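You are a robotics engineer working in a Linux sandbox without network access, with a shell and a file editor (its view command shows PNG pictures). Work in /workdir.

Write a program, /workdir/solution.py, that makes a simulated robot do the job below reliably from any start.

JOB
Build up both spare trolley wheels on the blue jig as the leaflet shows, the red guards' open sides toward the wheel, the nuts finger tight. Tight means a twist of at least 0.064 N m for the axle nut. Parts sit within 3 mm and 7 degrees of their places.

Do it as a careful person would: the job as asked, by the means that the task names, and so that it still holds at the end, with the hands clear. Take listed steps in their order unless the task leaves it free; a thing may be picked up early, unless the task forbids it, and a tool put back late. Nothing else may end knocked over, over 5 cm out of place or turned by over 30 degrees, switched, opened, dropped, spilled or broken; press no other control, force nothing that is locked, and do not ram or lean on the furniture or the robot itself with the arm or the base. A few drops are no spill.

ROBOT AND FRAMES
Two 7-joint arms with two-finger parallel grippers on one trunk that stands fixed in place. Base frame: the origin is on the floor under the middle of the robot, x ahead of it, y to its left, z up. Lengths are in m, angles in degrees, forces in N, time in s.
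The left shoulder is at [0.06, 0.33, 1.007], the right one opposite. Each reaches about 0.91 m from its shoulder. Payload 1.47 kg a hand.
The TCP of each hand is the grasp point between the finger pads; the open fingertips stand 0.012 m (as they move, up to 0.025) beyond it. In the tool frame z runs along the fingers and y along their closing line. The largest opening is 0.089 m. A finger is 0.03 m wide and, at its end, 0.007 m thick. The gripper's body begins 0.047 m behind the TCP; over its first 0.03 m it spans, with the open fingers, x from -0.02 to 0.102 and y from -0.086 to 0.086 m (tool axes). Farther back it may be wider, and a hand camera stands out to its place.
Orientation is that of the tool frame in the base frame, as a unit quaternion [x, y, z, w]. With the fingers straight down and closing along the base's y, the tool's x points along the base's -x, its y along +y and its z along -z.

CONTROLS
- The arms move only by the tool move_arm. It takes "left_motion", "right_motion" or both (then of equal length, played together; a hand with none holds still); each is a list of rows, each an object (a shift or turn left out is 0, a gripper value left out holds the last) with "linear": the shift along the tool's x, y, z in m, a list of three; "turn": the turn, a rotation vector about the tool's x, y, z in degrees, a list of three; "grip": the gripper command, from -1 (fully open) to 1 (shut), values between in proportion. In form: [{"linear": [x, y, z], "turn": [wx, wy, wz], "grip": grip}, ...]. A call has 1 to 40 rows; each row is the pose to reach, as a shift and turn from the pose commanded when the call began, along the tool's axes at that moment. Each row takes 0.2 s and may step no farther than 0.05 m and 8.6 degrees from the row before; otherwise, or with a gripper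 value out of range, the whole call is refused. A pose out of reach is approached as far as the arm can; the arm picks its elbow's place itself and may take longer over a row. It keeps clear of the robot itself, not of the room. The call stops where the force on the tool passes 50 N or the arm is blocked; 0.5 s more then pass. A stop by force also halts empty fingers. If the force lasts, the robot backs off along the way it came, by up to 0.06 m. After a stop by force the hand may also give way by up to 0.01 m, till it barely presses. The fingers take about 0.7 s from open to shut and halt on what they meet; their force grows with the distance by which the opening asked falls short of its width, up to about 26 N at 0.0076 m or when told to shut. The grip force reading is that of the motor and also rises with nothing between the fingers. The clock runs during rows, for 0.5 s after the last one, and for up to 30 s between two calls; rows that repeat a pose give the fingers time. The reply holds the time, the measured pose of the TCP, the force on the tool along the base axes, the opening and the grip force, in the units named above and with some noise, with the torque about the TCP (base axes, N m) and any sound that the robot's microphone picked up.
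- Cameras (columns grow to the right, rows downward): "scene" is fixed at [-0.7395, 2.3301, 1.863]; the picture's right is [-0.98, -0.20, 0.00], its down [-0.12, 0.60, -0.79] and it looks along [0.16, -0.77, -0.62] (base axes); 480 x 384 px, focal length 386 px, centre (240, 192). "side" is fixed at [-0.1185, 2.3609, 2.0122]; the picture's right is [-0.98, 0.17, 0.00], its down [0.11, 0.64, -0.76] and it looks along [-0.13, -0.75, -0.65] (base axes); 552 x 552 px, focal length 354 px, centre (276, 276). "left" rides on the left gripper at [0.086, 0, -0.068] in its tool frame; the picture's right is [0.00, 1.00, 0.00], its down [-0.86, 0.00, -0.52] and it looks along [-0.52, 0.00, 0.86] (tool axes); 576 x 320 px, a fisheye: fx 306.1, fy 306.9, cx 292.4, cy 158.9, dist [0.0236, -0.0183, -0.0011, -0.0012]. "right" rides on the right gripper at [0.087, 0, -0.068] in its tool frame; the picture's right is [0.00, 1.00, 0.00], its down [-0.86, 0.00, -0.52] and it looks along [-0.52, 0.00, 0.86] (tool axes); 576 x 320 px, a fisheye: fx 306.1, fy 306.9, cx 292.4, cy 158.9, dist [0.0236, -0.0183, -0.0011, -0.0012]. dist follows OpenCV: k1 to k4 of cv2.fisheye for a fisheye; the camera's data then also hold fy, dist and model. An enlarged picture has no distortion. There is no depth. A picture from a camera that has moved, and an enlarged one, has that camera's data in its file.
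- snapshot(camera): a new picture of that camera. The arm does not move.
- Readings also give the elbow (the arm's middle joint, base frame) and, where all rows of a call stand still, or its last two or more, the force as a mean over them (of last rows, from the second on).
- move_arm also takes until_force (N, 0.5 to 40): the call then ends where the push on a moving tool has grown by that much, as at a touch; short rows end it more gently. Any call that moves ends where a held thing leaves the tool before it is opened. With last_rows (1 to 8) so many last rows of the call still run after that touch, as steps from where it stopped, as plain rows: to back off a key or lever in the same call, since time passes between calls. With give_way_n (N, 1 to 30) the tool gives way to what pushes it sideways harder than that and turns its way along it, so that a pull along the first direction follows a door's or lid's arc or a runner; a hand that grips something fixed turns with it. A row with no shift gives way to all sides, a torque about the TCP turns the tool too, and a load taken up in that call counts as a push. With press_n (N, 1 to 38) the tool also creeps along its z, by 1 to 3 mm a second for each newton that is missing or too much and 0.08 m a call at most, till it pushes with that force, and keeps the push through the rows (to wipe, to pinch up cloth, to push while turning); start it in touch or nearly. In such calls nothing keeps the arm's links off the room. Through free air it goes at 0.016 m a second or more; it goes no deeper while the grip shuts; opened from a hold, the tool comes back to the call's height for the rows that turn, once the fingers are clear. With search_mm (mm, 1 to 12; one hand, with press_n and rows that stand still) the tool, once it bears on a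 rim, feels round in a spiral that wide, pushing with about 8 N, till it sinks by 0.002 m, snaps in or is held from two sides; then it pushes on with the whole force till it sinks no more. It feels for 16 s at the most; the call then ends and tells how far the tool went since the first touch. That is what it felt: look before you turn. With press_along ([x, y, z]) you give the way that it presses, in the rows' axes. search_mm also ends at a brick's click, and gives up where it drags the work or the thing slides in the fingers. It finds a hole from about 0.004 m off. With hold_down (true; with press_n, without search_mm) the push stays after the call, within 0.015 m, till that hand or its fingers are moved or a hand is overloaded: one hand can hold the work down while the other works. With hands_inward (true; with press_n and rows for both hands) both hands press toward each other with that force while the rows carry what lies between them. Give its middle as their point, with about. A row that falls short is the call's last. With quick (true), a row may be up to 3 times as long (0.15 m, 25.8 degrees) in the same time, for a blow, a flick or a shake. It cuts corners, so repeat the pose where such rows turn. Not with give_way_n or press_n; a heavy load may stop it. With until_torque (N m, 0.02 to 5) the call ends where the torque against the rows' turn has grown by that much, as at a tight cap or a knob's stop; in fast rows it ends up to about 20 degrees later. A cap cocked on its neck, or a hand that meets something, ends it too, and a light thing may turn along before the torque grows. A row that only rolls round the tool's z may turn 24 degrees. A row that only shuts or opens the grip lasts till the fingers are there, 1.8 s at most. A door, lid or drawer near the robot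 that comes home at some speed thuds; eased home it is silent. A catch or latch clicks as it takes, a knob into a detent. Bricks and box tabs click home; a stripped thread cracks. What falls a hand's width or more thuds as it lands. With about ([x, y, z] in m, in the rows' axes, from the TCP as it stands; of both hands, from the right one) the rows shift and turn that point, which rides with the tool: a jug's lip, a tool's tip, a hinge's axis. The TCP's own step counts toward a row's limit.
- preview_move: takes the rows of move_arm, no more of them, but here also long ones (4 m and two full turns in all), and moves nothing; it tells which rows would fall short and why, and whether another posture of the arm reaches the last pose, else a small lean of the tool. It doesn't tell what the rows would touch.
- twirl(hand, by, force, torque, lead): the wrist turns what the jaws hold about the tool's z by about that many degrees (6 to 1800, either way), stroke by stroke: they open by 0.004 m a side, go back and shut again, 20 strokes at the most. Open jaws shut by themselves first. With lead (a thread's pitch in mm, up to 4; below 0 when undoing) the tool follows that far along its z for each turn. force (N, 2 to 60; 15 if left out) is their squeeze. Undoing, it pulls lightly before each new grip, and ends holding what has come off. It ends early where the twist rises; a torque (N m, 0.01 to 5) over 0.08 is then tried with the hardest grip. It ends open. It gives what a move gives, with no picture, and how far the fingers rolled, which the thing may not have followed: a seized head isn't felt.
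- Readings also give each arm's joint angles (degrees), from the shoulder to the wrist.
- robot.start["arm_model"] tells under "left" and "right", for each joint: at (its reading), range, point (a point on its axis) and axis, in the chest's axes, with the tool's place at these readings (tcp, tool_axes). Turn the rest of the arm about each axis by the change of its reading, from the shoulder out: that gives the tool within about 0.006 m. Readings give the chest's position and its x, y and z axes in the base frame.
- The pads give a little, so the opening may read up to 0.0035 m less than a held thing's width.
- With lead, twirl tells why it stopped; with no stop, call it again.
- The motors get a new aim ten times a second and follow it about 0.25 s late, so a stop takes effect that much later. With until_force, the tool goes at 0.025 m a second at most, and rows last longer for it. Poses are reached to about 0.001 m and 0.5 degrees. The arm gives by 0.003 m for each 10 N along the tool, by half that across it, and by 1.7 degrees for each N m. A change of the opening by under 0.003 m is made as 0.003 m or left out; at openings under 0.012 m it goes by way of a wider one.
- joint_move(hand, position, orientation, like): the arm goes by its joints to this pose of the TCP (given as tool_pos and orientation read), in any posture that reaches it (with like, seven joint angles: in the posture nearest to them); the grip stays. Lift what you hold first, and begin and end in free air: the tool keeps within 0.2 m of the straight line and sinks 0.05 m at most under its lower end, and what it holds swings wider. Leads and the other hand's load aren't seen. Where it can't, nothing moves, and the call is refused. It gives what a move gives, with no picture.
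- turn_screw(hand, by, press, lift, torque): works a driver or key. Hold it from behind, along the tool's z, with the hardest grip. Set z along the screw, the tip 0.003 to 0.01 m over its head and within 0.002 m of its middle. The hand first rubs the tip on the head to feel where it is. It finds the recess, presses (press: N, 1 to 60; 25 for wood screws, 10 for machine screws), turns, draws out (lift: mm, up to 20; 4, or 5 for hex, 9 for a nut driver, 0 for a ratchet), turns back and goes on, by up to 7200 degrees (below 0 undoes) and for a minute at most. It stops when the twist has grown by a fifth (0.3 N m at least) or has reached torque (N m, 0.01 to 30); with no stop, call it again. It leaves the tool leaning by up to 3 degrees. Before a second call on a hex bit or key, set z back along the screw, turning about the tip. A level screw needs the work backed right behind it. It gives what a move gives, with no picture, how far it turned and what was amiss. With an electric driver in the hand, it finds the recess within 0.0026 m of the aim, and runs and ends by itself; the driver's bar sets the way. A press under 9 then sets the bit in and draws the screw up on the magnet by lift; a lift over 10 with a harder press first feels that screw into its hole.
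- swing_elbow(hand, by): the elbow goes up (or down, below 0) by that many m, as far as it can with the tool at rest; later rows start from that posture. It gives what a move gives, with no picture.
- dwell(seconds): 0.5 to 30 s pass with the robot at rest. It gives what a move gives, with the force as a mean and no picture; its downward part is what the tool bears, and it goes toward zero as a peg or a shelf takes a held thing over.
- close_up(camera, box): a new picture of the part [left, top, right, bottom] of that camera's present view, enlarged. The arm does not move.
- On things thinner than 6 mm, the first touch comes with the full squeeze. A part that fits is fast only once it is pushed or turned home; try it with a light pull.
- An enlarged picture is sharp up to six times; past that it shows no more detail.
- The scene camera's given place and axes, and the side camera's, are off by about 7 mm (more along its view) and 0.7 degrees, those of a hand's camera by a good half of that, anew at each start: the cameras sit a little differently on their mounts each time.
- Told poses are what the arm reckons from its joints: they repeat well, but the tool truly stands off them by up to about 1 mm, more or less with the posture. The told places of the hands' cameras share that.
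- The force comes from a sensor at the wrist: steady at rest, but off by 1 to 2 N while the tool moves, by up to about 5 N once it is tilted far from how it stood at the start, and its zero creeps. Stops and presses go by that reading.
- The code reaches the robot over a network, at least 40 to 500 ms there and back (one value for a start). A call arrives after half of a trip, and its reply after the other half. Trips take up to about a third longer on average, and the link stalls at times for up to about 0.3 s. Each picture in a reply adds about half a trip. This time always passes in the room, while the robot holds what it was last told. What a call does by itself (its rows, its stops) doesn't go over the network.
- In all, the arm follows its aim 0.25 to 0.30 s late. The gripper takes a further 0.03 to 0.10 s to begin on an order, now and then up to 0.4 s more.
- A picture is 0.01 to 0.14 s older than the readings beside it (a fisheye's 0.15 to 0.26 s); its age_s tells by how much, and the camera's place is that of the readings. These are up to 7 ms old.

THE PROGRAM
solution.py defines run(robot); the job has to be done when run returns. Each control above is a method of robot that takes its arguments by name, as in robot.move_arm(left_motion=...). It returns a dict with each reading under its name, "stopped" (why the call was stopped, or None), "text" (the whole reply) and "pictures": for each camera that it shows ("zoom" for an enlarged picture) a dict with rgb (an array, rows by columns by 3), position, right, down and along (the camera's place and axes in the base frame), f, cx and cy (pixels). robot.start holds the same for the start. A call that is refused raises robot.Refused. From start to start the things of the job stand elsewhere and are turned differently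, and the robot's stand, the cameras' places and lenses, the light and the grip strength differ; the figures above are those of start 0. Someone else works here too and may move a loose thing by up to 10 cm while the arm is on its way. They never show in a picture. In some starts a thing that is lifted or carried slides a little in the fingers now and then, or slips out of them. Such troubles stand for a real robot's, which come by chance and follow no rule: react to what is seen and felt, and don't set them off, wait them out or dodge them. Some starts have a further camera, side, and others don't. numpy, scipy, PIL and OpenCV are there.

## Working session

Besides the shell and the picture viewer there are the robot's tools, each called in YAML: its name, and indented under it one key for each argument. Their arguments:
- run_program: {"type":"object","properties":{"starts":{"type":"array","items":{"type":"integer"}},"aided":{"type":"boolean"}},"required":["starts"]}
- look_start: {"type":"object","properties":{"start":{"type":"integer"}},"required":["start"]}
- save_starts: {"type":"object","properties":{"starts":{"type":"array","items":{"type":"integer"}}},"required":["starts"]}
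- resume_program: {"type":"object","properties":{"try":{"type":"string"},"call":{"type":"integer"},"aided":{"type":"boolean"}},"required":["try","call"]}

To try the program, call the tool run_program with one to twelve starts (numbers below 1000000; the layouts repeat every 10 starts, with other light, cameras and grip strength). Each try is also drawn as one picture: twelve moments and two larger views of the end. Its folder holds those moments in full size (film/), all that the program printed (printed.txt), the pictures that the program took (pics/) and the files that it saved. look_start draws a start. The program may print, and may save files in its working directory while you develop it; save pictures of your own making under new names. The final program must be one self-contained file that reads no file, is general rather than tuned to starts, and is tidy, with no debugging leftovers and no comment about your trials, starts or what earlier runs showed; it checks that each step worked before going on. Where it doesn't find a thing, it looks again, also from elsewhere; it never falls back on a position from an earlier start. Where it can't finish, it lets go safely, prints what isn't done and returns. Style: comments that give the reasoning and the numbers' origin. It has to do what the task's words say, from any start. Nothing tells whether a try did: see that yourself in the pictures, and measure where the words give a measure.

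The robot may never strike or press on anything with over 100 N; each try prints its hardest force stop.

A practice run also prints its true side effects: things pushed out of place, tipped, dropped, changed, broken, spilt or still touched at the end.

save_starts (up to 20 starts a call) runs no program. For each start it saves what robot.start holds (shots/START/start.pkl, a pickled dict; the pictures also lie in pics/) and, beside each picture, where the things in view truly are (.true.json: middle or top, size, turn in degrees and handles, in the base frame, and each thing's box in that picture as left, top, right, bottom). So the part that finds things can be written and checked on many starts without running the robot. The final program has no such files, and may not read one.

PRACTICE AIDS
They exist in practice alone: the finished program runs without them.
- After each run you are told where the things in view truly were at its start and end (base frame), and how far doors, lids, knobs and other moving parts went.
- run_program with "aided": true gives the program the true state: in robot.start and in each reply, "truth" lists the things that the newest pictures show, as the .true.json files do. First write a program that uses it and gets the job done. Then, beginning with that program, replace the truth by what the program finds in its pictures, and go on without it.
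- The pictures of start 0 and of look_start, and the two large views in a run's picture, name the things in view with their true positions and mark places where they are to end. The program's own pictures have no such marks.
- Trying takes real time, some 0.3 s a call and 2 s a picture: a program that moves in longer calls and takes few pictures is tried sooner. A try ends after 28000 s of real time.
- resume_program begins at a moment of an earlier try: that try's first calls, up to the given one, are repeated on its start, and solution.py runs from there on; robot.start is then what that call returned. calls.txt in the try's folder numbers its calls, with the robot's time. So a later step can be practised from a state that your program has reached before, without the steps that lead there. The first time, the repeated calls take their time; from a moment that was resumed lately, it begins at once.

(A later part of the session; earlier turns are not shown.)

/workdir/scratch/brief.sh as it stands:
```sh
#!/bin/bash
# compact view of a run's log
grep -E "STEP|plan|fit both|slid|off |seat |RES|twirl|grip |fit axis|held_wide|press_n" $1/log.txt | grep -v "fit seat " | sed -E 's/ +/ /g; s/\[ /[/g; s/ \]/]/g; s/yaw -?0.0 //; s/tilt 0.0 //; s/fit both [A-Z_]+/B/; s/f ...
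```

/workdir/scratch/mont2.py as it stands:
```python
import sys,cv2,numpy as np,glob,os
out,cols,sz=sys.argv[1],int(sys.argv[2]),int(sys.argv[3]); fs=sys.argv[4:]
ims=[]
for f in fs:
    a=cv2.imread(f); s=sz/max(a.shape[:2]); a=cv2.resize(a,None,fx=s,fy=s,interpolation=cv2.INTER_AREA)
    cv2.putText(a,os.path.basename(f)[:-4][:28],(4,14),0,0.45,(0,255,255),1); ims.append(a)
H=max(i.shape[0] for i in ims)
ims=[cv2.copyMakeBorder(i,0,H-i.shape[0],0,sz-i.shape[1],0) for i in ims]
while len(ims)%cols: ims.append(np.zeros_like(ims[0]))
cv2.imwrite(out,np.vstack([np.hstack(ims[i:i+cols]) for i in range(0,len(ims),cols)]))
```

```bash
cd /workdir; for s in 50 51 52 53 54 55 56 58 59; do echo "== $s"; scratch/brief.sh runs/017_start$s 900 | grep "STEP bolt" | sed -E 's/#[0-9]+ t[0-9]+ move_arm right \{[^}]*\}//g; s/J \[[^]]*\] E-?[0-9.]+//g' | cut -c1-620; done
```

```text
== 50
STEP bolt left | plan left -40 end -48 lean 0 | B [603.87 -128.35 739.12] yaw 37.9 sup 0.55  | grip [0.29 -0.7 47.98] | A [683.58 29.84 752.93] yaw 30.0 sup 0.58 | slid [0.47 0.33 -0.1] [0.1 0.3 -0.3] | off [-0.34 0.39 7.88] | off [0.06 0.19 -0.02] end 0.0 | seat bolt [0.18 -0.37 0.53] 0.66 |
STEP bolt right | plan right -3 end 36 lean 0 | B [561.32 -357.49 740.24] yaw 47.8 sup 0.62  | grip [0.73 0.25 48.35] | A [683.85 -100.04 754.04] yaw 29.8 sup 0.63 | slid [-0.08 -0.3 -0.12] [-0.1 0. 0.3] | off [0.58 -0.56 8.88] | off [0.58 -0.36 3.18] end 0.0 | off [0.83 -0.14 3.18] end 0.0 | [0.6837, -0.101, 0.8049] F [2.4, 2.3, 6.0] op 0.0076 g 24.6  the right tool went since the first touch: [-0.0005, -0.0003, -0.0023] |RES search bolt [0.78 0.23 -3.] | seat bolt [0.15 0.38 0.2] 0.46 |
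== 51
STEP bolt left | plan left -40 end -13 lean 0 | B [527.04 -61.46 740.52] yaw 2.2 sup 0.53  | grip [0.31 -0.39 48.18] | A [685.57 29.5 754.17] yaw 30.1 sup 0.57 | slid [-0. 0.34 -0.37] [0.1 -0.1 -0.5] | off [0.04 0.46 9.25] | off [0.62 0.06 9.35] end 0.0 | off [1.61 -0.67 9.36] end 0.0 |#119 t223 move_arm left {'press_n': 8, 'search_mm': 3, 'press_along': [-0.004194327157518287, -0.0015521210654431048, 0.9999899992199393]} [0.6881, 0.029, 0.8138] F [1.0, 2.1, 6.2] op 0.0076 g 28.0  the left tool went since the first touch: [0.0012, -0.0005, -0.0033] |RES search bolt [2.93 -0.78 6.05] |RES trouble bolt left the lef
STEP bolt left | plan left -43 end -42 lean 0 | B [574.72 -154.68 741.31] yaw 31.2 tilt 0.6 sup 0.48  | grip [0.52 -0.48 47.48] | A [685.47 29.34 754.05] yaw 30.1 sup 0.56 | slid [-0.41 0.35 0.32] [0.3 0.4 0.7] | off [0.11 0.72 7.76] | off [0.07 0.03 0.46] end 0.0 | seat bolt [0.13 0.22 0.44] 0.52 |
STEP bolt right | plan right 14 end 48 lean 14 | B [807.68 -148.44 739.46] yaw 56.6 sup 0.64  | grip [-14.56 0.03 47.32] |RES trouble bolt right the part slipped out of the fingers 156 |
STEP bolt right | plan right 17 end 23 lean 0 | B [680.08 -145.52 754.07] yaw 24.9 sup 0.70  | grip [-0.36 0.15 47.83] | A [684.73 -100.55 753.86] yaw 30.0 sup 0.61 | slid [-0.57 0.47 -0.08] [0.3 0. -0.5] | off [0.09 0.46 8.26] | off [0.39 0.06 3.66] end 0.0 | off [1.51 0.29 3.36] end 0.0 | [0.6842, -0.1, 0.8045] F [2.5, -2.7, 8.1] op 0.0076 g 28.2  the right tool went since the first touch: [-0.0022, -0.0007, -0.0063] |RES search bolt [0.58 0.49 -2.84] | seat bolt [0.75 0.08 0.44] 0.46 |
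== 52
STEP bolt left | plan right -6 end 35 lean 2 | B [571.2 -383.22 740.03] yaw 49.9 sup 0.83  | grip [-0.72 0.11 47.77] | A [684.88 29.96 753.86] yaw 29.2 sup 0.62 | slid [-0.25 -0.44 0.07] [0.3 0.1 0.5] | off [0.31 -0.05 8.23] | off [0.21 0.45 2.83] end 0.0 | off [0.21 0.35 2.83] end 0.0 | [0.6852, 0.0291, 0.8037] F [-0.7, -0.4, 8.3] op 0.0081 g 28.6  the right tool went since the first touch: [0.0006, -0.0003, -0.0069] |RES search bolt [1.89 0.96 -4.02] | seat bolt [0.29 -1.04 -0.5] 0.82 |
STEP bolt right | plan right -29 end 33 lean 6 | B [698.66 -435.58 740.54] yaw -26.6 sup 0.81  | grip [-3.61 0.34 47.65] |RES trouble bolt right the part slipped out of the fingers 136 |
STEP bolt right | plan right 1 end 26 lean 36 |RES trouble bolt right it is no longer where it was seen 141 |
STEP bolt right |
== 53
STEP bolt left | plan left -40 end -28 lean 0 | B [566.52 -97.61 742.05] yaw 19.5 sup 0.58  | grip [-0.6 -0.04 48.75] | A [686.26 29.49 755.29] yaw 30.0 sup 0.58 | slid [-0.02 0.24 -0.15] [-0.3 -0. 0.1] | off [0.13 -0.21 7.71] | off [0.03 -0.31 0.31] end 0.0 | seat bolt [0.56 0.11 0.52] 0.55 |
STEP bolt right | plan right 18 end 3 lean 0 | B [564.47 -164.15 741.6] yaw 48.9 sup 0.77  | grip [0.23 -0.28 48.29] | A [685.02 -99.03 755.15] yaw 29.9 sup 0.63 | slid [-0.05 -0.14 0.08] [-0.4 -0.3 -0.7] | off [0.45 -0.09 8.15] | off [0.45 0.11 0.35] end 0.0 | seat bolt [0.39 -0.09 0.36] 0.71 |
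== 54
STEP bolt left | plan right 4 end 48 lean 0 | B [768.76 -275.46 738.97] yaw -14.5 sup 0.66  | grip [0.5 -0.51 47.93] | A [684.32 -68.95 753.72] yaw 30.1 sup 0.54 | slid [0.19 -0.3 -0.66] [-0.1 0.2 -0.1] | off [0.89 0.6 7.57] | off [0.57 0.04 3.17] end 0.0 | off [0.57 0.04 3.17] end 0.0 | [0.6838, -0.0694, 0.8043] F [-1.9, -1.2, 8.6] op 0.0077 g 27.8  the right tool went since the first touch: [-0.0005, 0.0001, -0.0056] |RES search bolt [0.9 0.6 -2.4] | seat bolt [0.9 0.28 -0.51] 0.44 |
STEP bolt right | plan right -15 end -3 lean 20 | B [819.64 -534.18 739.56] yaw 16.0 sup 0.62  | grip [-18.08 -0.35 46.25] | A [684.73 -199.14 753.23] yaw 30.0 sup 0.58 | slid [0.12 -1.02 0.04] [-2.2 0.2 4.6] | off [0.88 -0.4 7.18] | off [0.88 -0.2 4.48] end 0.0 | off [0.98 -0.18 4.38] end 0.0 | [0.6904, -0.1989, 0.8079] F [-2.4, -1.5, 7.7] op 0.008 g 27.7  the right tool went since the first touch: [0.0037, 0.0008, -0.0052] |RES search bolt [5.76 1.26 -0.82] | seat bolt [0.01 -0.27 -0.2] 0.43 |
== 55
STEP bolt left | plan right -15 end -1 lean 0 | B [550.75 -460.61 739.88] yaw 15.0 sup 0.80  | grip [-0.21 0.57 48.02] | A [683.43 -68.81 753.75] yaw 30.4 sup 0.51 | slid [0.51 0.05 -0.3] [-0.3 -0.3 -0.8] | off [0.19 0.05 7.53] | off [0.29 -0.15 2.73] end 0.0 | off [0.39 -0.25 -0.97] end 0.0 | seat bolt [0.02 1.5 -0.38] 0.47 |
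STEP bolt right | plan right -0 end 2 lean 0 | B [557.17 -332.02 740.45] yaw 25.6 sup 0.72  | grip [-0.32 0.42 48.45] | A [683.71 -198.75 753.56] yaw 30.2 sup 0.63 | slid [0.41 0.11 0.14] [-0.3 -0.4 0.1] | off [-0.76 0.31 8.14] | off [0.23 0.01 0.24] end 0.0 | seat bolt [0.36 0.37 0.01] 0.55 |
== 56
STEP bolt left | plan right 2 end 8 lean 24 | B [867.27 -300.27 740.24] yaw 24.9 sup 0.79  | grip [-20.37 -0.27 46.17] | A [685.34 30.35 753.97] yaw 29.8 sup 0.58 | slid [-0.21 -0.54 0.35] [-0.4 0.2 0.] | off [0.46 -0.78 8.42] | off [0.16 -0.28 0.42] end 0.0 | seat bolt [0. -1.06 -0.12] 0.55 |
STEP bolt right | plan right -6 end 17 lean 0 | B [531.22 -380.04 740.08] yaw 1.9 sup 0.57  | grip [-0.67 0.02 47.82] | A [685.18 -99.64 753.92] yaw 29.8 sup 0.63 | slid [0.19 -0.47 -0.31] [-0.1 0.1 -0.5] | off [1.03 -1.13 8.93] | off [0.44 -0.25 3.43] end 0.0 | off [1.34 -0.05 4.03] end 0.0 | [0.6863, -0.0996, 0.8055] F [-1.2, -0.4, 7.5] op 0.0077 g 28.1  the right tool went since the first touch: [-0.0004, 0.0004, -0.0056] |RES search bolt [1.62 0.63 -1.66] | seat bolt [0.07 0.12 -0.44] 0.56 |
== 58
STEP bolt left | plan left -40 end -2 lean 0 | B [553.91 -89.73 741.58] yaw -6.9 sup 0.53  | grip [-0.07 -0.6 48.22] | A [686.37 28.99 754.63] yaw 30.2 sup 0.62 | slid [0.63 0.33 -0.06] [-0.3 -0.1 -0.7] | off [0.52 0.05 8.08] | off [-0.08 -0.55 0.18] end 0.0 | seat bolt [-0.06 -0.63 0.63] 0.43 |
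STEP bolt right | plan right 19 end 45 lean 0 | B [567.32 -157.61 740.86] yaw 65.0 sup 0.61  | grip [0.29 0.84 48.83] | A [684.96 -99.78 754.46] yaw 29.8 sup 0.53 | slid [-0.18 0.3 0.12] [0.2 0. 0.3] | off [0.02 0.71 8.48] | off [-0.07 0.08 2.88] end 0.0 | off [0.52 0.11 0.58] end 0.0 | seat bolt [0.09 0.23 -0.1] 0.43 |
== 59
STEP bolt left | plan right 11 end 26 lean 0 | B [592.45 -227.84 739.66] yaw 14.8 sup 0.63  | grip [-0.1 -0.27 48.34] | A [684.88 -71.05 753.79] yaw 29.7 sup 0.51 | slid [-0.44 0.56 0.01] [0. -0.1 -0.8] | off [0.9 0.29 8.37] | off [0.6 -0.03 2.87] end 0.0 | off [0.6 -0.03 2.77] end 0.0 | [0.6848, -0.0705, 0.8038] F [-3.8, -1.0, 9.6] op 0.0075 g 27.7  the right tool went since the first touch: [-0.001, -0.0002, -0.0072] |RES search bolt [0.62 0.57 -4.33] | seat bolt [-0.2 1.15 -0.45] 0.49 |
STEP bolt right | plan right -16 end 26 lean 0 | B [702.47 -515.78 749.45] yaw 45.0 sup 0.42  | grip [0. 0.1 48.45] | A [684.6 -200.77 753.59] yaw 30.0 sup 0.59 | slid [-0.59 0.7 -0.03] [0.2 -0. -0.4] | off [-0.67 -0.3 7.75] | off [-0.57 -0.1 0.15] end 0.0 | seat bolt [0.05 -0.01 0.04] 0.38 |
```

```bash
cd /workdir; f(){ awk -v a=$2 -v b=$3 '/^#/{n=substr($1,2)+0; on=(n>=a&&n<=b)} on' runs/017_start$1/log.txt | sed -E 's/ +/ /g; s/\[ /[/g; s/ \]/]/g; s/J \[[^]]*\] E-?[0-9.]+//; s/move_arm //' | cut -c1-${4:-210}; }; echo "--51"; f 51 110 126; echo "--51b"; f 51 150 160; echo '--52'; f 52 132 141
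```

```text
--51
#110 t193 left {'until_force': 6} [0.5264, -0.0615, 0.7885] F [0.2, 0.0, -0.1] op 0.0172 g 0.2  
#111 t194 left [0.5264, -0.0614, 0.7887] F [0.3, 0.0, -0.1] op 0.0076 g 27.9  
 grip [0.31 -0.39 48.18]
 truth axle bolt [0.526 -0.061 0.775] tilt 0 yaw 123.0
#112 t196 left {'until_force': 15} [0.526, -0.0608, 0.8027] F [0.3, 0.1, -0.3] op 0.0076 g 27.9  
 truth axle bolt [0.629 0.042 0.831] tilt 0 yaw 150.0
#113 t199 left [0.6297, 0.0421, 0.8582] F [0.0, 0.1, -0.3] op 0.0076 g 27.8  
 fit axis SOCKET [685.57 29.5 754.17] yaw 30.1 tilt 0.0 sup 0.57 d017
 fit held BOLT [629.71 41.76 810.39] yaw 30.2 tilt 0.6 sup 0.79 d018
 slid [-0. 0.34 -0.37] [0.1 -0.1 -0.5]
 truth axle bolt [0.685 0.03 0.781] tilt 0 yaw 152.0
#116 t202 left [0.6856, 0.0303, 0.817] F [-0.4, 0.2, 2.4] op 0.0076 g 27.6  
 off [0.04 0.46 9.25]
 truth axle bolt [0.685 0.03 0.781] tilt 1 yaw 152.0
#117 t204 left {'until_force': 6} [0.6861, 0.03, 0.8171] F [0.5, -0.4, 0.5] op 0.0076 g 27.9  stopped in row 6 (left hand): the force on the tool changed by as much as was asked; the commanded pose now lies on 
 off [0.62 0.06 9.35] end 0.0
 truth axle bolt [0.686 0.03 0.781] tilt 2 yaw 152.0
#118 t206 left {'until_force': 12} [0.6868, 0.0293, 0.8171] F [-2.3, 1.7, 11.4] op 0.0076 g 27.8  
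 off [1.61 -0.67 9.36] end 0.0
 truth axle bolt [0.686 0.029 0.781] tilt 4 yaw 152.0
#119 t223 left {'press_n': 8, 'search_mm': 3, 'press_along': [-0.004194327157518287, -0.0015521210654431048, 0.9999899992199393]} [0.6881, 0.029, 0.8138] F [1.0, 2.1, 6.2] op 0.0076 g 28.0  the left tool went s
RES search bolt [2.93 -0.78 6.05]
 truth axle bolt [0.627 0.043 0.82] tilt 1 yaw 150.0
#120 t226 left [0.6278, 0.0428, 0.853] F [0.2, 0.1, -0.3] op 0.0076 g 27.5  
RES trouble bolt left the left arm fell short 120
 truth axle bolt [0.573 -0.154 0.778] tilt 2 yaw 150.0
#121 t230 left [0.5742, -0.1539, 0.8103] F [0.2, 0.1, -0.1] op 0.0076 g 27.9  
 truth axle bolt [0.573 -0.154 0.761] tilt 1 yaw 150.0
#122 t234 left {'until_force': 4} [0.5744, -0.1544, 0.7941] F [0.1, 0.1, 0.1] op 0.0076 g 27.8  stopped in row 18 (left hand): the force on the tool changed by as much as was asked; the commanded pose now lies 
 truth axle bolt [0.574 -0.154 0.761] tilt 0 yaw 150.0
#123 t235 left [0.5744, -0.1544, 0.7941] F [-0.1, 0.2, 0.1] op 0.0176 g 0.2  
#124 t236 left [0.5743, -0.1539, 0.8493] F [-0.1, 0.2, -0.5] op 0.0176 g 0.0  
STEP bolt left
 plan left heading -43 end -42 lean 0
#125 t241 left [0.5591, 0.3306, 1.0197] F [0.3, -0.2, -0.1] op 0.0176 g 0.2  
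#126 t242 joint_move left [0.5598, 0.3302, 1.0198] F [0.0, 0.1, -0.1] op 0.0176 g 0.1  
--51b
#150 t283 right [0.8097, -0.1478, 0.8205] F [0.8, -0.3, 0.1] op 0.0176 g 0.0  
 fit second BOLT [807.87 -148.37 739.86] yaw 56.3 tilt 0.0 sup 0.82 d026
 fit both BOLT [807.68 -148.44 739.46] yaw 56.6 tilt 0.0 sup 0.64 
#152 t284 right [0.8104, -0.1475, 0.8128] F [0.4, 0.3, 0.3] op 0.0176 g 0.1  
#153 t287 right {'until_force': 6} [0.8103, -0.1478, 0.789] F [0.7, 0.1, 0.0] op 0.0176 g 0.0  
#154 t289 right [0.8103, -0.148, 0.7889] F [0.6, 0.4, 0.3] op 0.0076 g 27.6  
 grip [-14.56 0.03 47.32]
 truth axle bolt [0.808 -0.148 0.775] tilt 0 yaw 57.0
#155 t290 right {'until_force': 15} [0.8103, -0.1481, 0.8027] F [0.4, -0.1, 0.0] op 0.0076 g 28.4  
 truth axle bolt [0.68 -0.145 0.775] tilt 0 yaw 85.0
#156 t294 right [0.6477, -0.1397, 0.8589] F [0.7, 0.3, -0.3] op 0.0 g 22.4  stopped in row 13 (right hand): the held thing left the tool; the commanded pose is now the measured one
RES trouble bolt right the part slipped out of the fingers 156
#157 t295 right [0.6481, -0.1397, 0.8586] F [0.9, 0.2, 0.1] op 0.018 g 0.1  
STEP bolt right
#158 t297 right [0.5772, -0.0604, 1.0094] F [0.8, 0.0, -0.5] op 0.0884 g 0.1  
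 fit find BOLT [680.74 -145.71 752.89] yaw 24.8 tilt 0.0 sup 0.69 
 plan right heading 17 end 23 lean 0
--52
#132 t222 right [0.6967, -0.4348, 0.812] F [0.7, 0.2, 0.5] op 0.0179 g 0.0  
#133 t225 right {'until_force': 6} [0.6975, -0.4345, 0.7883] F [0.3, 0.0, 0.5] op 0.0179 g 0.1  
 truth axle bolt [0.699 -0.435 0.761] tilt 0 yaw 154.0
#134 t226 right [0.6975, -0.4345, 0.7883] F [0.4, -0.1, 0.4] op 0.0081 g 28.2  
 grip [-3.61 0.34 47.65]
 truth axle bolt [0.699 -0.435 0.776] tilt 0 yaw 154.0
#135 t228 right {'until_force': 15} [0.6968, -0.4348, 0.803] F [0.2, -0.1, 0.1] op 0.0081 g 28.5  
 truth axle bolt [0.653 -0.118 0.759] tilt 94 yaw 69.0
#136 t232 right [0.636, -0.1311, 0.8574] F [-0.1, 0.1, 0.7] op 0.0 g 22.7  stopped in row 21 (right hand): the held thing left the tool; the commanded pose is now the measured one
RES trouble bolt right the part slipped out of the fingers 136
#137 t233 right [0.636, -0.1313, 0.8573] F [-0.2, -0.1, 0.8] op 0.0179 g 0.2  
STEP bolt right
 plan right heading 1 end 26 lean 36
#138 t236 right [0.5591, -0.3295, 1.0204] F [0.1, -0.2, 0.6] op 0.0179 g 0.0  
#139 t237 joint_move right [0.5599, -0.3302, 1.0196] F [0.1, -0.3, 0.4] op 0.0179 g 0.1  
#140 t240 right [0.8668, -0.3181, 0.8625] F [1.3, 0.3, 1.9] op 0.0179 g 0.0  
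 fit first BOLT [910.8 -318.91 756.43] yaw -0.1 tilt 0.0 sup 0.24 d023
RES trouble bolt right it is no longer where it was seen 141
STEP bolt right
```

```bash
cd /workdir; cat > scratch/calls.sh <<'E'
#!/bin/bash
# scratch/calls.sh RUNDIR from to [width]
awk -v a=$2 -v b=$3 '/^#/{n=substr($1,2)+0; on=(n>=a&&n<=b)} on' $1/log.txt | sed -E 's/ +/ /g; s/\[ /[/g; s/ \]/]/g; s/J \[[^]]*\] E-?[0-9.]+//; s/move_arm //' | cut -c1-${4:-210}
E
chmod +x scratch/calls.sh; echo "--50"; scratch/calls.sh runs/017_start50 283 306 190; echo '--59'; scratch/calls.sh runs/017_start59 168 183 190
```

```text
--50
#284 t512 left [0.8085, 0.0304, 0.8022] F [0.0, -0.1, 0.2] op 0.0384 g 0.0  
 fit second WHEEL [808.23 30.07 738.82] yaw 0.0 tilt 0.0 sup 0.68 d066
 fit both WHEEL [808.44 30.12 739.2] yaw 0.0 tilt 0.0 sup 0.68 
#286 t514 left [0.8087, 0.0302, 0.7948] F [0.1, -0.1, 0.1] op 0.0384 g 0.0  
#287 t516 left {'until_force': 6} [0.8088, 0.0296, 0.7843] F [-0.1, -0.1, 0.1] op 0.0384 g 0.1  
#288 t518 left [0.8091, 0.0301, 0.784] F [-0.1, -1.0, 0.1] op 0.0293 g 24.4  
 grip [-18.83 0.34 40.66]
 truth spare wheel [0.809 0.03 0.766] tilt 0 yaw -119.0
#289 t519 left {'until_force': 15} [0.8084, 0.0299, 0.7981] F [-0.2, 0.0, -1.6] op 0.0293 g 23.9  
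 truth axle bolt [0.685 0.03 0.781] tilt 1 yaw -30.0
 truth thread guard [0.685 0.03 0.769] tilt 1 yaw -5.0
 truth ball bearing [0.685 0.03 0.771] tilt 1 yaw 29.0
 truth spare wheel [0.702 0.051 0.788] tilt 36 yaw -118.0
 truth brass spacer [0.685 0.03 0.78] tilt 1 yaw 35.0
#290 t522 left [0.6486, 0.0568, 0.8537] F [0.1, 0.1, 0.0] op 0.0 g 19.3  stopped in row 12 (left hand): the held thing left the tool; the commanded pose is now the measured one
RES trouble wheel left the part slipped out of the fingers 290
#291 t524 left [0.6486, 0.0568, 0.8536] F [-0.1, 0.0, 0.0] op 0.0379 g 0.1  
STEP wheel left
 plan left heading -11 end -26 lean 42
#292 t527 left [0.5589, 0.3304, 1.0206] F [-0.2, -0.2, 0.1] op 0.0379 g 0.1  
#293 t528 joint_move left [0.5598, 0.3307, 1.0195] F [-0.4, -0.2, 0.1] op 0.0379 g 0.0  
#294 t532 left [0.8624, 0.1802, 0.8319] F [0.1, 0.1, 0.2] op 0.0379 g 0.2  
 fit first WHEEL [902.79 173.1 739.15] yaw 0.0 tilt 0.0 sup 0.77 d067
#296 t534 left [0.8964, 0.1747, 0.8026] F [0.0, -0.1, 0.3] op 0.0379 g 0.1  
 fit second WHEEL [903. 173.28 739.02] yaw 0.0 tilt 0.0 sup 0.72 d068
 fit both WHEEL [902.87 173.12 738.96] yaw -0.0 tilt 0.0 sup 0.67 
#298 t536 left [0.8964, 0.1743, 0.7941] F [-0.1, 0.1, 0.2] op 0.0379 g 0.1  
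#299 t538 left {'until_force': 6} [0.8959, 0.1744, 0.7839] F [-0.2, -0.2, -0.1] op 0.0379 g 0.0  
#300 t539 left [0.8958, 0.1743, 0.7838] F [-0.2, -0.4, 0.1] op 0.0293 g 23.6  
 grip [-24.67 0. 38.12]
 truth spare wheel [0.904 0.174 0.766] tilt 0 yaw -93.0
#301 t541 left {'until_force': 15} [0.896, 0.1746, 0.798] F [0.3, 0.0, -1.3] op 0.0293 g 24.0  
 truth axle bolt [0.686 0.03 0.781] tilt 3 yaw -29.0
 truth thread guard [0.685 0.03 0.771] tilt 9 yaw 7.0
 truth ball bearing [0.686 0.03 0.773] tilt 6 yaw 40.0
 truth spare wheel [0.686 0.054 0.79] tilt 40 yaw -104.0
 truth brass spacer [0.686 0.03 0.782] tilt 3 yaw 44.0
 truth spare wheel [0.622 0.06 0.822] tilt 1 yaw -108.0
#302 t546 left [0.6143, 0.0638, 0.8542] F [-0.1, 0.1, -1.1] op 0.0293 g 23.8  
 fit axis BOLT_END [683.46 30.04 758.95] yaw 0.0 tilt 0.0 sup 0.00 d069
RES trouble wheel left its place on the jig can't be seen 303
 truth axle bolt [0.701 0.02 0.777] tilt 63 yaw -34.0
 truth thread guard [0.694 0.025 0.774] tilt 41 yaw 23.0
 truth ball bearing [0.697 0.022 0.775] tilt 56 yaw 51.0
 truth spare wheel [0.733 0.031 0.776] tilt 41 yaw -58.0
 truth brass spacer [0.704 0.018 0.779] tilt 62 yaw 18.0
 truth spare wheel [0.809 -0.122 0.824] tilt 19 yaw -106.0
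#304 t550 left [0.8041, -0.1199, 0.8543] F [0.1, 0.0, -1.0] op 0.0293 g 23.3  left hand out of reach, approached as far as the arm can: row 15 (row 15: the arm is stretched; short by 0.016 m
Not done: the left arm fell short
 truth spare wheel [0.544 0.331 0.993] tilt 61 yaw -85.0
#305 t554 left [0.5622, 0.3314, 1.0193] F [0.0, -0.6, -1.3] op 0.0293 g 23.8  
 truth spare wheel [0.542 0.33 0.994] tilt 61 yaw -85.0
#306 t556 joint_move left [0.5599, 0.3302, 1.02] F [0.0, -0.3, -1.0] op 0.0293 g 23.6  
--59
#169 t312 right [0.5845, 0.1737, 0.7921] F [-0.2, -0.6, 0.0] op 0.0609 g 0.0  
#170 t314 right {'until_force': 6} [0.5841, 0.1739, 0.7808] F [-0.1, -0.5, 0.0] op 0.0609 g 0.0  
 truth thread guard [0.586 0.176 0.763] tilt 0 yaw 16.0
#171 t316 right [0.584, 0.174, 0.781] F [-0.2, -0.5, 0.0] op 0.0519 g 27.7  
 grip [0.04 0.12 24.31]
 truth thread guard [0.586 0.176 0.777] tilt 0 yaw 16.0
#172 t317 right {'until_force': 15} [0.5841, 0.1738, 0.795] F [-0.2, -0.3, -0.2] op 0.0519 g 27.7  
 truth thread guard [0.602 0.031 0.75] tilt 12 yaw 27.0
#173 t320 right [0.6029, -0.0054, 0.8347] F [-0.3, -0.2, 0.1] op 0.0 g 16.5  stopped in row 12 (right hand): the held thing left the tool; the commanded pose is now the measured one
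RES trouble lower guard right the part slipped out of the fingers 173
#174 t322 right [0.6029, -0.0057, 0.8346] F [-0.2, -0.4, -0.1] op 0.06 g 0.0  
STEP lower guard right
#175 t324 right [0.5774, -0.0605, 1.0088] F [-0.5, -0.3, 0.0] op 0.0887 g 0.1  
 fit find GUARD_UP [601.62 29.58 744.85] yaw 0.0 tilt 0.0 sup 0.52 
 plan right heading 34 end 12 lean 0
#179 t331 right [0.5602, -0.3299, 1.0201] F [0.1, -0.4, 0.0] op 0.0887 g 0.2  
#180 t332 joint_move right [0.5601, -0.3299, 1.0199] F [0.0, -0.5, -0.1] op 0.0887 g 0.0  
#181 t336 right [0.5741, 0.0096, 0.8161] F [0.0, -0.4, 0.0] op 0.0609 g 0.1  
 fit first GUARD_UP [602.13 30.12 747.25] yaw 0.0 tilt 0.0 sup 0.24 d035
RES trouble lower guard right it is no longer where it was seen 182
STEP lower guard right
#183 t339 right [0.5785, -0.0609, 1.0087] F [-0.6, -0.1, 0.0] op 0.0887 g 0.0  
 fit find GUARD_UP [601.71 29.56 744.88] yaw 0.0 tilt 0.0 sup 0.52 
 plan right heading 34 end 12 lean 0
```

```bash
cd /workdir; for s in 51 53 54 55 56 58; do echo "== $s"; awk '/^STEP nut/{on=1} on' runs/017_start$s/log.txt | grep -E "STEP| off | slid|twirl right|until_force': 3|RES|seat nut|truth axle nut" | sed -E 's/ +/ /g; s/\[ /[/g; s/ \]/]/g; s/J \[[^]]*\] E-?[0-9.]+//; s/move_arm //; s/\{.by[^}]*\}//; s/: the force on the tool changed.*//' | grep -v "^ twirl" | cut -c1-230 | head -34; done 2>&1 | grep -v "truth axle nut \[0\.[0-9]* -\?0\.[0-9]* 0\.\(7[0-8]\|81\)"
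```

```text
== 51
STEP nut left
 slid [0.05 0.48 -0.18] [0.4 -0. -0.6]
 truth axle nut [0.685 0.03 0.809] tilt 0 yaw 0.0
 off [1.05 -0.11 47.04]
 truth axle nut [0.685 0.03 0.804] tilt 0 yaw 0.0
#450 t811 right {'until_force': 3} [0.685, 0.0293, 0.8289] F [0.0, 0.4, 0.3] op 0.0128 g 27.7  stopped in row 13 (right hand)
 truth axle nut [0.685 0.03 0.801] tilt 0 yaw 20.0
#451 t871 twirl right  [0.6839, 0.0294, 0.8264] F [0.2, 0.2, -0.3] op 0.0212 g 0.0  fingers rolled: 1060.0 strokes: 7
#452 t873 twirl right  [0.6847, 0.0301, 0.8301] F [-0.2, 0.3, -0.2] op 0.0 g 21.5  fingers rolled: 0.0 strokes: 0 stopped: the grip shut on nothing
#453 t875 twirl right  [0.6848, 0.0303, 0.8305] F [-0.3, 0.5, -0.4] op 0.0 g 21.7  fingers rolled: 0.0 strokes: 0 stopped: the jaws are shut, and hold nothing
#454 t878 twirl right  [0.6848, 0.0303, 0.8305] F [-0.3, 0.5, -0.3] op 0.0 g 21.4  fingers rolled: 0.0 strokes: 0 stopped: the jaws are shut, and hold nothing
RES trouble nut left it does not get tight 454
STEP nut left
 slid [-0.03 0.67 0.34] [0.3 -0. 0.]
 off [0.09 0.56 45.9]
 truth axle nut [0.685 0.03 0.807] tilt 0 yaw 60.0
#469 t905 right {'until_force': 3} [0.684, 0.0297, 0.8319] F [-0.2, 0.1, 0.0] op 0.0128 g 27.7  stopped in row 9 (right hand)
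 truth axle nut [0.684 0.031 0.807] tilt 0 yaw 80.0
#470 t966 twirl right  [0.6817, 0.0301, 0.8323] F [0.2, 0.3, -0.2] op 0.0212 g 0.1  fingers rolled: 1060.0 strokes: 7
 truth axle nut [0.705 0.021 0.799] tilt 97 yaw 48.0
#471 t1004 twirl right  [0.6812, 0.0294, 0.8294] F [0.1, 0.1, -0.8] op 0.0 g 22.9  fingers rolled: 360.0 strokes: 3 stopped: the grip shut on nothing
#472 t1006 twirl right  [0.6812, 0.0293, 0.8294] F [0.0, 0.5, -0.9] op 0.0 g 22.7  fingers rolled: 0.0 strokes: 0 stopped: the jaws are shut, and hold nothing
#473 t1009 twirl right  [0.6812, 0.0293, 0.8294] F [-0.1, 0.5, -0.8] op 0.0 g 23.2  fingers rolled: 0.0 strokes: 0 stopped: the jaws are shut, and hold nothing
RES trouble nut left it does not get tight 473
STEP nut left
== 53
STEP nut left
 slid [0.73 0.18 -0.49] [-0.1 0.1 0.1]
 truth axle nut [0.684 0.029 0.809] tilt 0 yaw 0.0
 off [-0.17 -0.31 46.9]
 truth axle nut [0.685 0.03 0.804] tilt 0 yaw 0.0
#418 t777 right {'until_force': 3} [0.6843, 0.0308, 0.8297] F [0.6, 0.5, 1.0] op 0.0133 g 28.0  stopped in row 11 (right hand)
 truth axle nut [0.685 0.03 0.801] tilt 0 yaw 21.0
#419 t837 twirl right  [0.6833, 0.0305, 0.8263] F [0.6, 0.4, 0.4] op 0.0212 g 0.0  fingers rolled: 1060.0 strokes: 7
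 truth axle nut [0.685 0.03 0.799] tilt 0 yaw 176.0
#420 t889 twirl right  [0.6838, 0.0316, 0.8247] F [0.4, 0.4, 0.4] op 0.0212 g 0.0  fingers rolled: 544.0 strokes: 6 stopped: the twist at the wrist rose to the torque asked for
 seat nut [-1.44 1.27 0.84] 0.82
STEP nut right
 slid [-0.06 0.14 0.53] [-0.3 0.3 -0.9]
 truth axle nut [0.684 -0.1 0.808] tilt 0 yaw -10.0
 off [-0.43 0.54 46.34]
 truth axle nut [0.684 -0.1 0.804] tilt 1 yaw -10.0
#440 t924 right {'until_force': 3} [0.6841, -0.0988, 0.8307] F [0.5, 0.2, 0.9] op 0.0128 g 27.8  stopped in row 10 (right hand)
 truth axle nut [0.685 -0.1 0.803] tilt 0 yaw -146.0
#441 t986 twirl right  [0.6848, -0.0986, 0.8284] F [0.3, 0.5, 0.1] op 0.0212 g 0.0  fingers rolled: 484.0 strokes: 9
 truth axle nut [0.685 -0.1 0.799] tilt 0 yaw -126.0
#442 t1054 twirl right  [0.6832, -0.0981, 0.8245] F [0.6, 0.3, 0.1] op 0.0212 g 0.0  fingers rolled: 1060.0 strokes: 7
#443 t1075 twirl right  [0.684, -0.0976, 0.8241] F [0.4, 0.2, 0.0] op 0.0203 g 0.1  fingers rolled: 64.0 strokes: 3 stopped: the twist at the wrist rose to the torque asked for
RES seat nut [0.31 -0.09 1.53] 0.62
== 54
STEP nut left
 slid [0.48 -0.14 -0.43] [0.2 -0.3 0.7]
 truth axle nut [0.685 -0.069 0.808] tilt 0 yaw 53.0
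 off [0.21 0.48 45.35]
 truth axle nut [0.685 -0.07 0.804] tilt 0 yaw 53.0
#411 t740 right {'until_force': 3} [0.6842, -0.0694, 0.827] F [-0.1, 0.0, 1.2] op 0.0128 g 27.7  stopped in row 8 (right hand)
 truth axle nut [0.685 -0.07 0.801] tilt 0 yaw 62.0
#412 t802 twirl right  [0.6837, -0.0699, 0.8228] F [0.3, 0.2, 0.7] op 0.0211 g 0.1  fingers rolled: 1070.0 strokes: 7
 truth axle nut [0.685 -0.07 0.799] tilt 0 yaw -132.0
#413 t853 twirl right  [0.6838, -0.07, 0.8199] F [-0.2, 0.1, 0.6] op 0.0205 g 0.1  fingers rolled: 543.0 strokes: 6 stopped: the twist at the wrist rose to the torque asked for
RES seat nut [1.71 0.51 1.71] 0.53
STEP nut right
 slid [-0.38 -0.72 0.35] [0.1 -0.2 1.3]
 truth axle nut [0.685 -0.2 0.808] tilt 0 yaw 42.0
 off [0.58 0.12 46.32]
 truth axle nut [0.685 -0.2 0.804] tilt 0 yaw 42.0
#433 t884 right {'until_force': 3} [0.685, -0.1994, 0.8285] F [-0.1, 0.0, 1.0] op 0.0128 g 27.9  stopped in row 11 (right hand)
 truth axle nut [0.685 -0.2 0.801] tilt 0 yaw 42.0
#434 t944 twirl right  [0.684, -0.2004, 0.8246] F [-0.2, 0.4, 0.8] op 0.0205 g 0.1  fingers rolled: 1080.0 strokes: 7
 truth axle nut [0.679 -0.196 0.799] tilt 12 yaw -140.0
#435 t989 twirl right  [0.6832, -0.1987, 0.8257] F [-0.4, 0.6, 3.9] op 0.0208 g 0.4  fingers rolled: 496.0 strokes: 5 stopped: the twist at the wrist rose to the torque asked for
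 truth axle nut [0.685 -0.2 0.799] tilt 0 yaw -139.0
RES seat nut [0.98 -0.02 1.77] 0.56
== 55
STEP nut left
 slid [-0.05 -0.19 -0.08] [0.1 -0.2 -0.3]
 truth axle nut [0.685 -0.07 0.809] tilt 0 yaw 52.0
 off [0.43 0.2 45.87]
 truth axle nut [0.685 -0.07 0.804] tilt 0 yaw 52.0
#415 t753 right {'until_force': 3} [0.6836, -0.069, 0.8286] F [0.1, 0.0, 0.0] op 0.0132 g 22.8  stopped in row 9 (right hand)
 truth axle nut [0.685 -0.07 0.801] tilt 0 yaw 63.0
#416 t820 twirl right  [0.6834, -0.0688, 0.8251] F [-0.1, 0.1, -0.4] op 0.0212 g 0.0  fingers rolled: 1070.0 strokes: 7
 truth axle nut [0.685 -0.07 0.799] tilt 0 yaw -132.0
#417 t878 twirl right  [0.683, -0.0692, 0.8232] F [0.0, 0.2, -0.3] op 0.0212 g 0.1  fingers rolled: 543.0 strokes: 6 stopped: the twist at the wrist rose to the torque asked for
 seat nut [-0.59 1.49 -0.42] 0.71
STEP nut right
 slid [0.83 -0.32 -0.22] [0.1 -0.1 -1.2]
 truth axle nut [0.685 -0.2 0.809] tilt 0 yaw 42.0
 off [0.3 -0.24 46.04]
 truth axle nut [0.685 -0.2 0.804] tilt 0 yaw 42.0
#437 t910 right {'until_force': 3} [0.6836, -0.1992, 0.828] F [0.1, 0.1, -0.5] op 0.0128 g 22.7  stopped in row 8 (right hand)
 truth axle nut [0.685 -0.2 0.801] tilt 0 yaw 42.0
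#438 t969 twirl right  [0.6833, -0.1992, 0.8262] F [0.2, 0.0, -0.3] op 0.0212 g 0.1  fingers rolled: 1080.0 strokes: 7
 truth axle nut [0.684 -0.2 0.801] tilt 1 yaw 41.0
#439 t985 twirl right  [0.683, -0.1989, 0.8274] F [0.2, 0.2, 0.3] op 0.0 g 18.3  fingers rolled: 0.0 strokes: 0 stopped: the grip shut on nothing
#440 t988 twirl right  [0.6831, -0.1989, 0.8274] F [0.1, 0.0, -0.1] op 0.0 g 18.4  fingers rolled: 0.0 strokes: 0 stopped: the jaws are shut, and hold nothing
#441 t990 twirl right  [0.6831, -0.1989, 0.8274] F [0.2, 0.0, -0.2] op 0.0 g 18.8  fingers rolled: 0.0 strokes: 0 stopped: the jaws are shut, and hold nothing
RES trouble nut right it does not get tight 441
STEP nut right
== 56
STEP nut left
 slid [1.25 -0.37 -0.36] [0.2 0.1 -0.2]
 truth axle nut [0.686 0.03 0.808] tilt 0 yaw 60.0
 off [0.89 -0.31 45.5]
 truth axle nut [0.685 0.03 0.804] tilt 0 yaw 60.0
#429 t712 right {'until_force': 3} [0.685, 0.0296, 0.8284] F [-0.3, 0.4, 0.2] op 0.0128 g 27.6  stopped in row 11 (right hand)
 truth axle nut [0.685 0.03 0.801] tilt 0 yaw 80.0
#430 t773 twirl right  [0.6841, 0.0289, 0.8254] F [-0.3, 0.5, -0.1] op 0.0204 g 0.1  fingers rolled: 1060.0 strokes: 7
 truth axle nut [0.685 0.03 0.799] tilt 0 yaw -124.0
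#431 t826 twirl right  [0.683, 0.0292, 0.8236] F [-0.2, 0.3, -0.1] op 0.0213 g 0.0  fingers rolled: 542.0 strokes: 6 stopped: the twist at the wrist rose to the torque asked for
 seat nut [-0.76 -1.29 0.56] 0.8
STEP nut right
== 58
STEP nut left
RES trouble nut left the part slipped out of the fingers 442
STEP nut left
 slid [-0.62 0.79 0.18] [0.2 0. -0.3]
 off [-0.75 -0.3 46.67]
 truth axle nut [0.685 0.03 0.804] tilt 0 yaw 59.0
#458 t709 right {'until_force': 3} [0.6846, 0.0303, 0.8292] F [0.5, 0.2, 0.2] op 0.0128 g 21.9  head pan, tilt: [0.1, 45.9] stopped in row 12 (right hand)
 truth axle nut [0.685 0.03 0.801] tilt 0 yaw 80.0
#459 t768 twirl right  [0.6841, 0.0304, 0.8259] F [-0.6, 0.3, -0.3] op 0.0212 g 0.1  head pan, tilt: [0.1, 45.9] fingers rolled: 1060.0 strokes: 7
 truth axle nut [0.685 0.03 0.799] tilt 0 yaw -124.0
#460 t826 twirl right  [0.6842, 0.0298, 0.8233] F [-0.4, 0.0, -0.1] op 0.0216 g 0.0  head pan, tilt: [0.1, 45.9] fingers rolled: 543.0 strokes: 6 stopped: the twist at the wrist rose to the torque asked for
 seat nut [-0.63 1.14 0.61] 0.51
STEP nut right
 slid [0.37 0.32 0.05] [0.2 -0.1 -0.]
 truth axle nut [0.684 -0.1 0.809] tilt 0 yaw -10.0
 off [-0.25 -0.09 46.53]
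 truth axle nut [0.685 -0.1 0.804] tilt 0 yaw -10.0
#499 t876 right {'until_force': 3} [0.6852, -0.0998, 0.829] F [0.4, 0.6, -0.3] op 0.0128 g 21.8  head pan, tilt: [0.1, 45.9] stopped in row 11 (right hand)
 truth axle nut [0.685 -0.1 0.801] tilt 0 yaw -141.0
#500 t938 twirl right  [0.6848, -0.1001, 0.8263] F [0.0, 0.4, 0.1] op 0.0216 g 0.1  head pan, tilt: [0.1, 45.9] fingers rolled: 844.0 strokes: 7
 truth axle nut [0.685 -0.1 0.799] tilt 0 yaw 166.0
#501 t993 twirl right  [0.6847, -0.1019, 0.8243] F [0.2, 0.2, 0.1] op 0.0216 g 0.1  head pan, tilt: [0.1, 45.9] fingers rolled: 776.0 strokes: 7 stopped: the twist at the wrist rose to the torque asked for
RES seat nut [0.94 0.19 1.89] 0.54
```

```bash
cd /workdir; scratch/calls.sh runs/017_start58 439 447 170 | head -24; for s in 56 57; do echo == $s; grep -E "loose|wall" runs/017_start$s/log.txt | head -20| tr '\n' ';' | sed -E 's/ +/ /g'; echo; done; for s in 50 51 52 53 54 55 58 59; do grep -E "loose" runs/017_start$s/log.txt | awk '{printf "%s:%s ", substr($2,1,2) substr($2,7,1),$NF}'; echo; done
```

```text
#439 t678 right {'until_force': 6} [0.7303, -0.3215, 0.7866] F [0.1, 0.8, -0.2] op 0.022 g 0.0  head pan, tilt: [0.1, 45.9]
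 truth axle nut [0.73 -0.322 0.761] tilt 0 yaw -1.0
#440 t680 right [0.7302, -0.3219, 0.7866] F [-0.5, 0.3, 0.0] op 0.0128 g 22.0  head pan, tilt: [0.1, 45.9]
 grip [0.09 -0.69 27.38]
 truth axle nut [0.729 -0.322 0.775] tilt 0 yaw -1.0
#441 t681 right {'until_force': 15} [0.7296, -0.322, 0.8003] F [0.1, 0.4, -0.4] op 0.0128 g 21.9  head pan, tilt: [0.1, 45.9]
 truth axle nut [0.701 -0.23 0.753] tilt 0 yaw 0.0
#442 t683 right [0.6923, -0.1929, 0.8383] F [-0.2, 0.5, -0.4] op 0.0 g 17.7  head pan, tilt: [0.1, 45.9] stopped in row 9 (right hand): the held thing left the tool; the 
RES trouble nut left the part slipped out of the fingers 442
#443 t685 right [0.6922, -0.1929, 0.8383] F [-0.3, 0.6, -0.4] op 0.0229 g 0.0  head pan, tilt: [0.1, 45.9]
STEP nut left
 plan right heading -30 end 30 lean 1
#444 t687 right [0.5598, -0.3306, 1.0192] F [0.2, -0.4, -0.8] op 0.0229 g 0.1  head pan, tilt: [0.1, 45.9]
#445 t688 joint_move right [0.5599, -0.3306, 1.02] F [-0.1, 0.4, -0.2] op 0.0229 g 0.0  head pan, tilt: [0.1, 45.9]
#446 t691 right [0.6982, -0.3599, 0.8252] F [-0.2, 0.5, -0.3] op 0.0229 g 0.1  head pan, tilt: [0.1, 45.9]
 fit first NUT [729.19 -377.35 759.73] yaw -0.7 tilt 0.0 sup 0.87 d109
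== 56
wall -0.5035845775904514;wall -0.5034749088888315; loose BEARING [ 600. -381. 757.] 0.62; loose BOLT [ 533. -378. 744.] 0.64; loose NUT [ 658. -376. 757.] 0.73; loose BEARING [ 595. -325. 758.] 0.6; loose BEARING [ 590. -269. 759.] 0.58; loose BOLT [ 652. -320. 749.] 0.6; loose SPACER [ 648. -263. 754.] 0.6; loose BOLT [ 867. -300. 744.] 0.68; loose BEARING [ 585. -213. 758.] 0.62; loose SPACER [ 642. -210. 754.] 0.61; loose WHEEL [822. 36. 740.] 0.75; loose GUARD_UP [618. 199. 758.] 0.79; loose GUARD_DOWN [701. 221. 752.] 0.84; loose GUARD_UP [596. 283. 759.] 0.78; loose GUARD_DOWN [680. 304. 752.] 0.92; loose WHEEL [890. 197. 741.] 0.68;wall -0.5046021331963677;wall -0.5034795513034235;
== 57
wall -0.5555562443115909;wall -0.5560579087530831; loose BEARING [ 658. -420. 759.] 0.61; loose NUT [ 716. -423. 759.] 0.68; loose BEARING [ 661. -364. 756.] 0.58; loose NUT [ 719. -367. 758.] 0.79; loose BEARING [ 665. -308. 746.] 0.53; loose SPACER [ 723. -311. 753.] 0.63; loose BEARING [ 666. -252. 756.] 0.57; loose SPACER [ 726. -254. 753.] 0.62; loose WHEEL [567. 13. 740.] 0.73; loose BOLT [776. -66. 744.] 0.94; loose GUARD_DOWN [707. 131. 753.] 0.74; loose GUARD_UP [631. 170. 758.] 0.84; loose GUARD_UP [670. 247. 759.] 0.87; loose GUARD_DOWN [746. 209. 752.] 0.88; loose WHEEL [903. 214. 741.] 0.71;wall -0.5556564899025519;wall -0.5552780852489088;wall -0.5568769996550557;
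BEG:0.63 NU:0.78 BO:0.7 BEG:0.58 NU:0.78 BEG:0.61 SP:0.68 BO:0.72 BEG:0.66 SP:0.53 WH:0.75 GUU:0.83 GUD:0.8 GUU:0.85 GUD:0.87 WH:0.7 
BEG:0.63 NU:0.68 NU:0.82 BEG:0.61 BEG:0.55 SP:0.52 BEG:0.67 SP:0.67 BO:0.72 BO:0.62 WH:0.73 GUU:0.74 GUD:0.81 GUU:0.75 GUD:0.9 WH:0.68 
BO:0.67 BEG:0.65 BO:0.58 NU:0.72 BEG:0.6 NU:0.82 BEG:0.58 SP:0.63 BO:0.46 BEG:0.66 SP:0.57 WH:0.78 GUU:0.85 GUD:0.81 GUD:0.9 GUU:0.89 WH:0.7 
BEG:0.65 NU:0.74 BEG:0.62 NU:0.75 BEG:0.58 SP:0.65 BO:0.68 SP:0.54 BEG:0.68 BO:0.74 WH:0.77 GUU:0.81 GUD:0.83 GUU:0.77 GUD:0.91 WH:0.73 
NU:0.78 BEG:0.68 NU:0.72 BEG:0.63 SP:0.56 BEG:0.61 SP:0.58 BEG:0.64 BO:0.55 BO:0.81 GUU:0.85 GUD:0.85 WH:0.77 GUU:0.77 GUD:0.71 WH:0.69 
BEG:0.7 NU:0.78 BO:0.72 BEG:0.64 BEG:0.62 NU:0.68 SP:0.68 BO:0.69 BEG:0.6 SP:0.62 WH:0.73 GUU:0.88 GUD:0.89 WH:0.78 GUU:0.78 GUD:0.78 
BEG:0.57 BEG:0.55 BEG:0.53 NU:0.71 NU:0.73 SP:0.6 BO:0.59 BEG:0.62 BO:0.67 SP:0.54 GUU:0.83 GUD:0.89 GUU:0.81 GUD:0.97 WH:0.7 WH:0.71 
BEG:0.63 NU:0.67 BO:0.48 BEG:0.57 BEG:0.57 NU:0.65 BEG:0.58 SP:0.53 BO:0.56 GUU:0.78 GUD:0.71 WH:0.7 GUU:0.76 GUD:0.76 WH:0.68 
```

look_start:
  start: 57

```text
t: 0.0
left_tool_pos: [0.3883, 0.0467, 1.0581]
left_orientation: [-0.003, 1.0, -0.001, -0.002]
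left_force: [0.0, 0.0, 0.0]
left_torque: [0.0, 0.0, 0.0]
left_opening: 0.0888
left_grasp_force: 0.0
left_joint angles: [32.5, -9.0, 7.5, 111.6, 1.4, 77.4, -140.0]
left_elbow: [0.0609, 0.321, 1.305]
right_tool_pos: [0.4388, -0.3413, 1.0603]
right_orientation: [0.0, 1.0, 0.0, 0.0]
right_force: [0.0, 0.0, 0.0]
right_torque: [0.0, 0.0, 0.0]
right_opening: 0.0888
right_grasp_force: 0.2
right_joint angles: [-67.2, -34.7, 49.4, 119.8, 25.7, 85.0, 154.2]
right_elbow: [0.0429, -0.187, 1.267]
chest position: [0.0002, 0.0001, 1.0068]
chest axes: [[1.0, 0.0, 0.0], [0.0, 1.0, 0.0], [0.0, 0.0, 1.0]]
pictures: runs/018_start57/pics/000_scene.png, runs/018_start57/pics/000_right.png, runs/018_start57/pics/000_left.png, runs/018_start57/pics/000_side.png
```

```bash
cd /workdir; ls runs/018_start57/pics; python3 scratch/mont2.py scratch/a.png 2 640 runs/018_start57/pics/000_left.png runs/018_start57/pics/000_right.png; ls runs/011_start7 runs/013_start7 | head -20
```

```text
000_left.json
000_left.png
000_right.json
000_right.png
000_scene.json
000_scene.png
000_side.json
000_side.png
runs/011_start7:
calls.txt
film.png
log.pkl
printed.txt
solution.py

runs/013_start7:
calls.txt
film.png
log.txt
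printed.txt
solution.py
```

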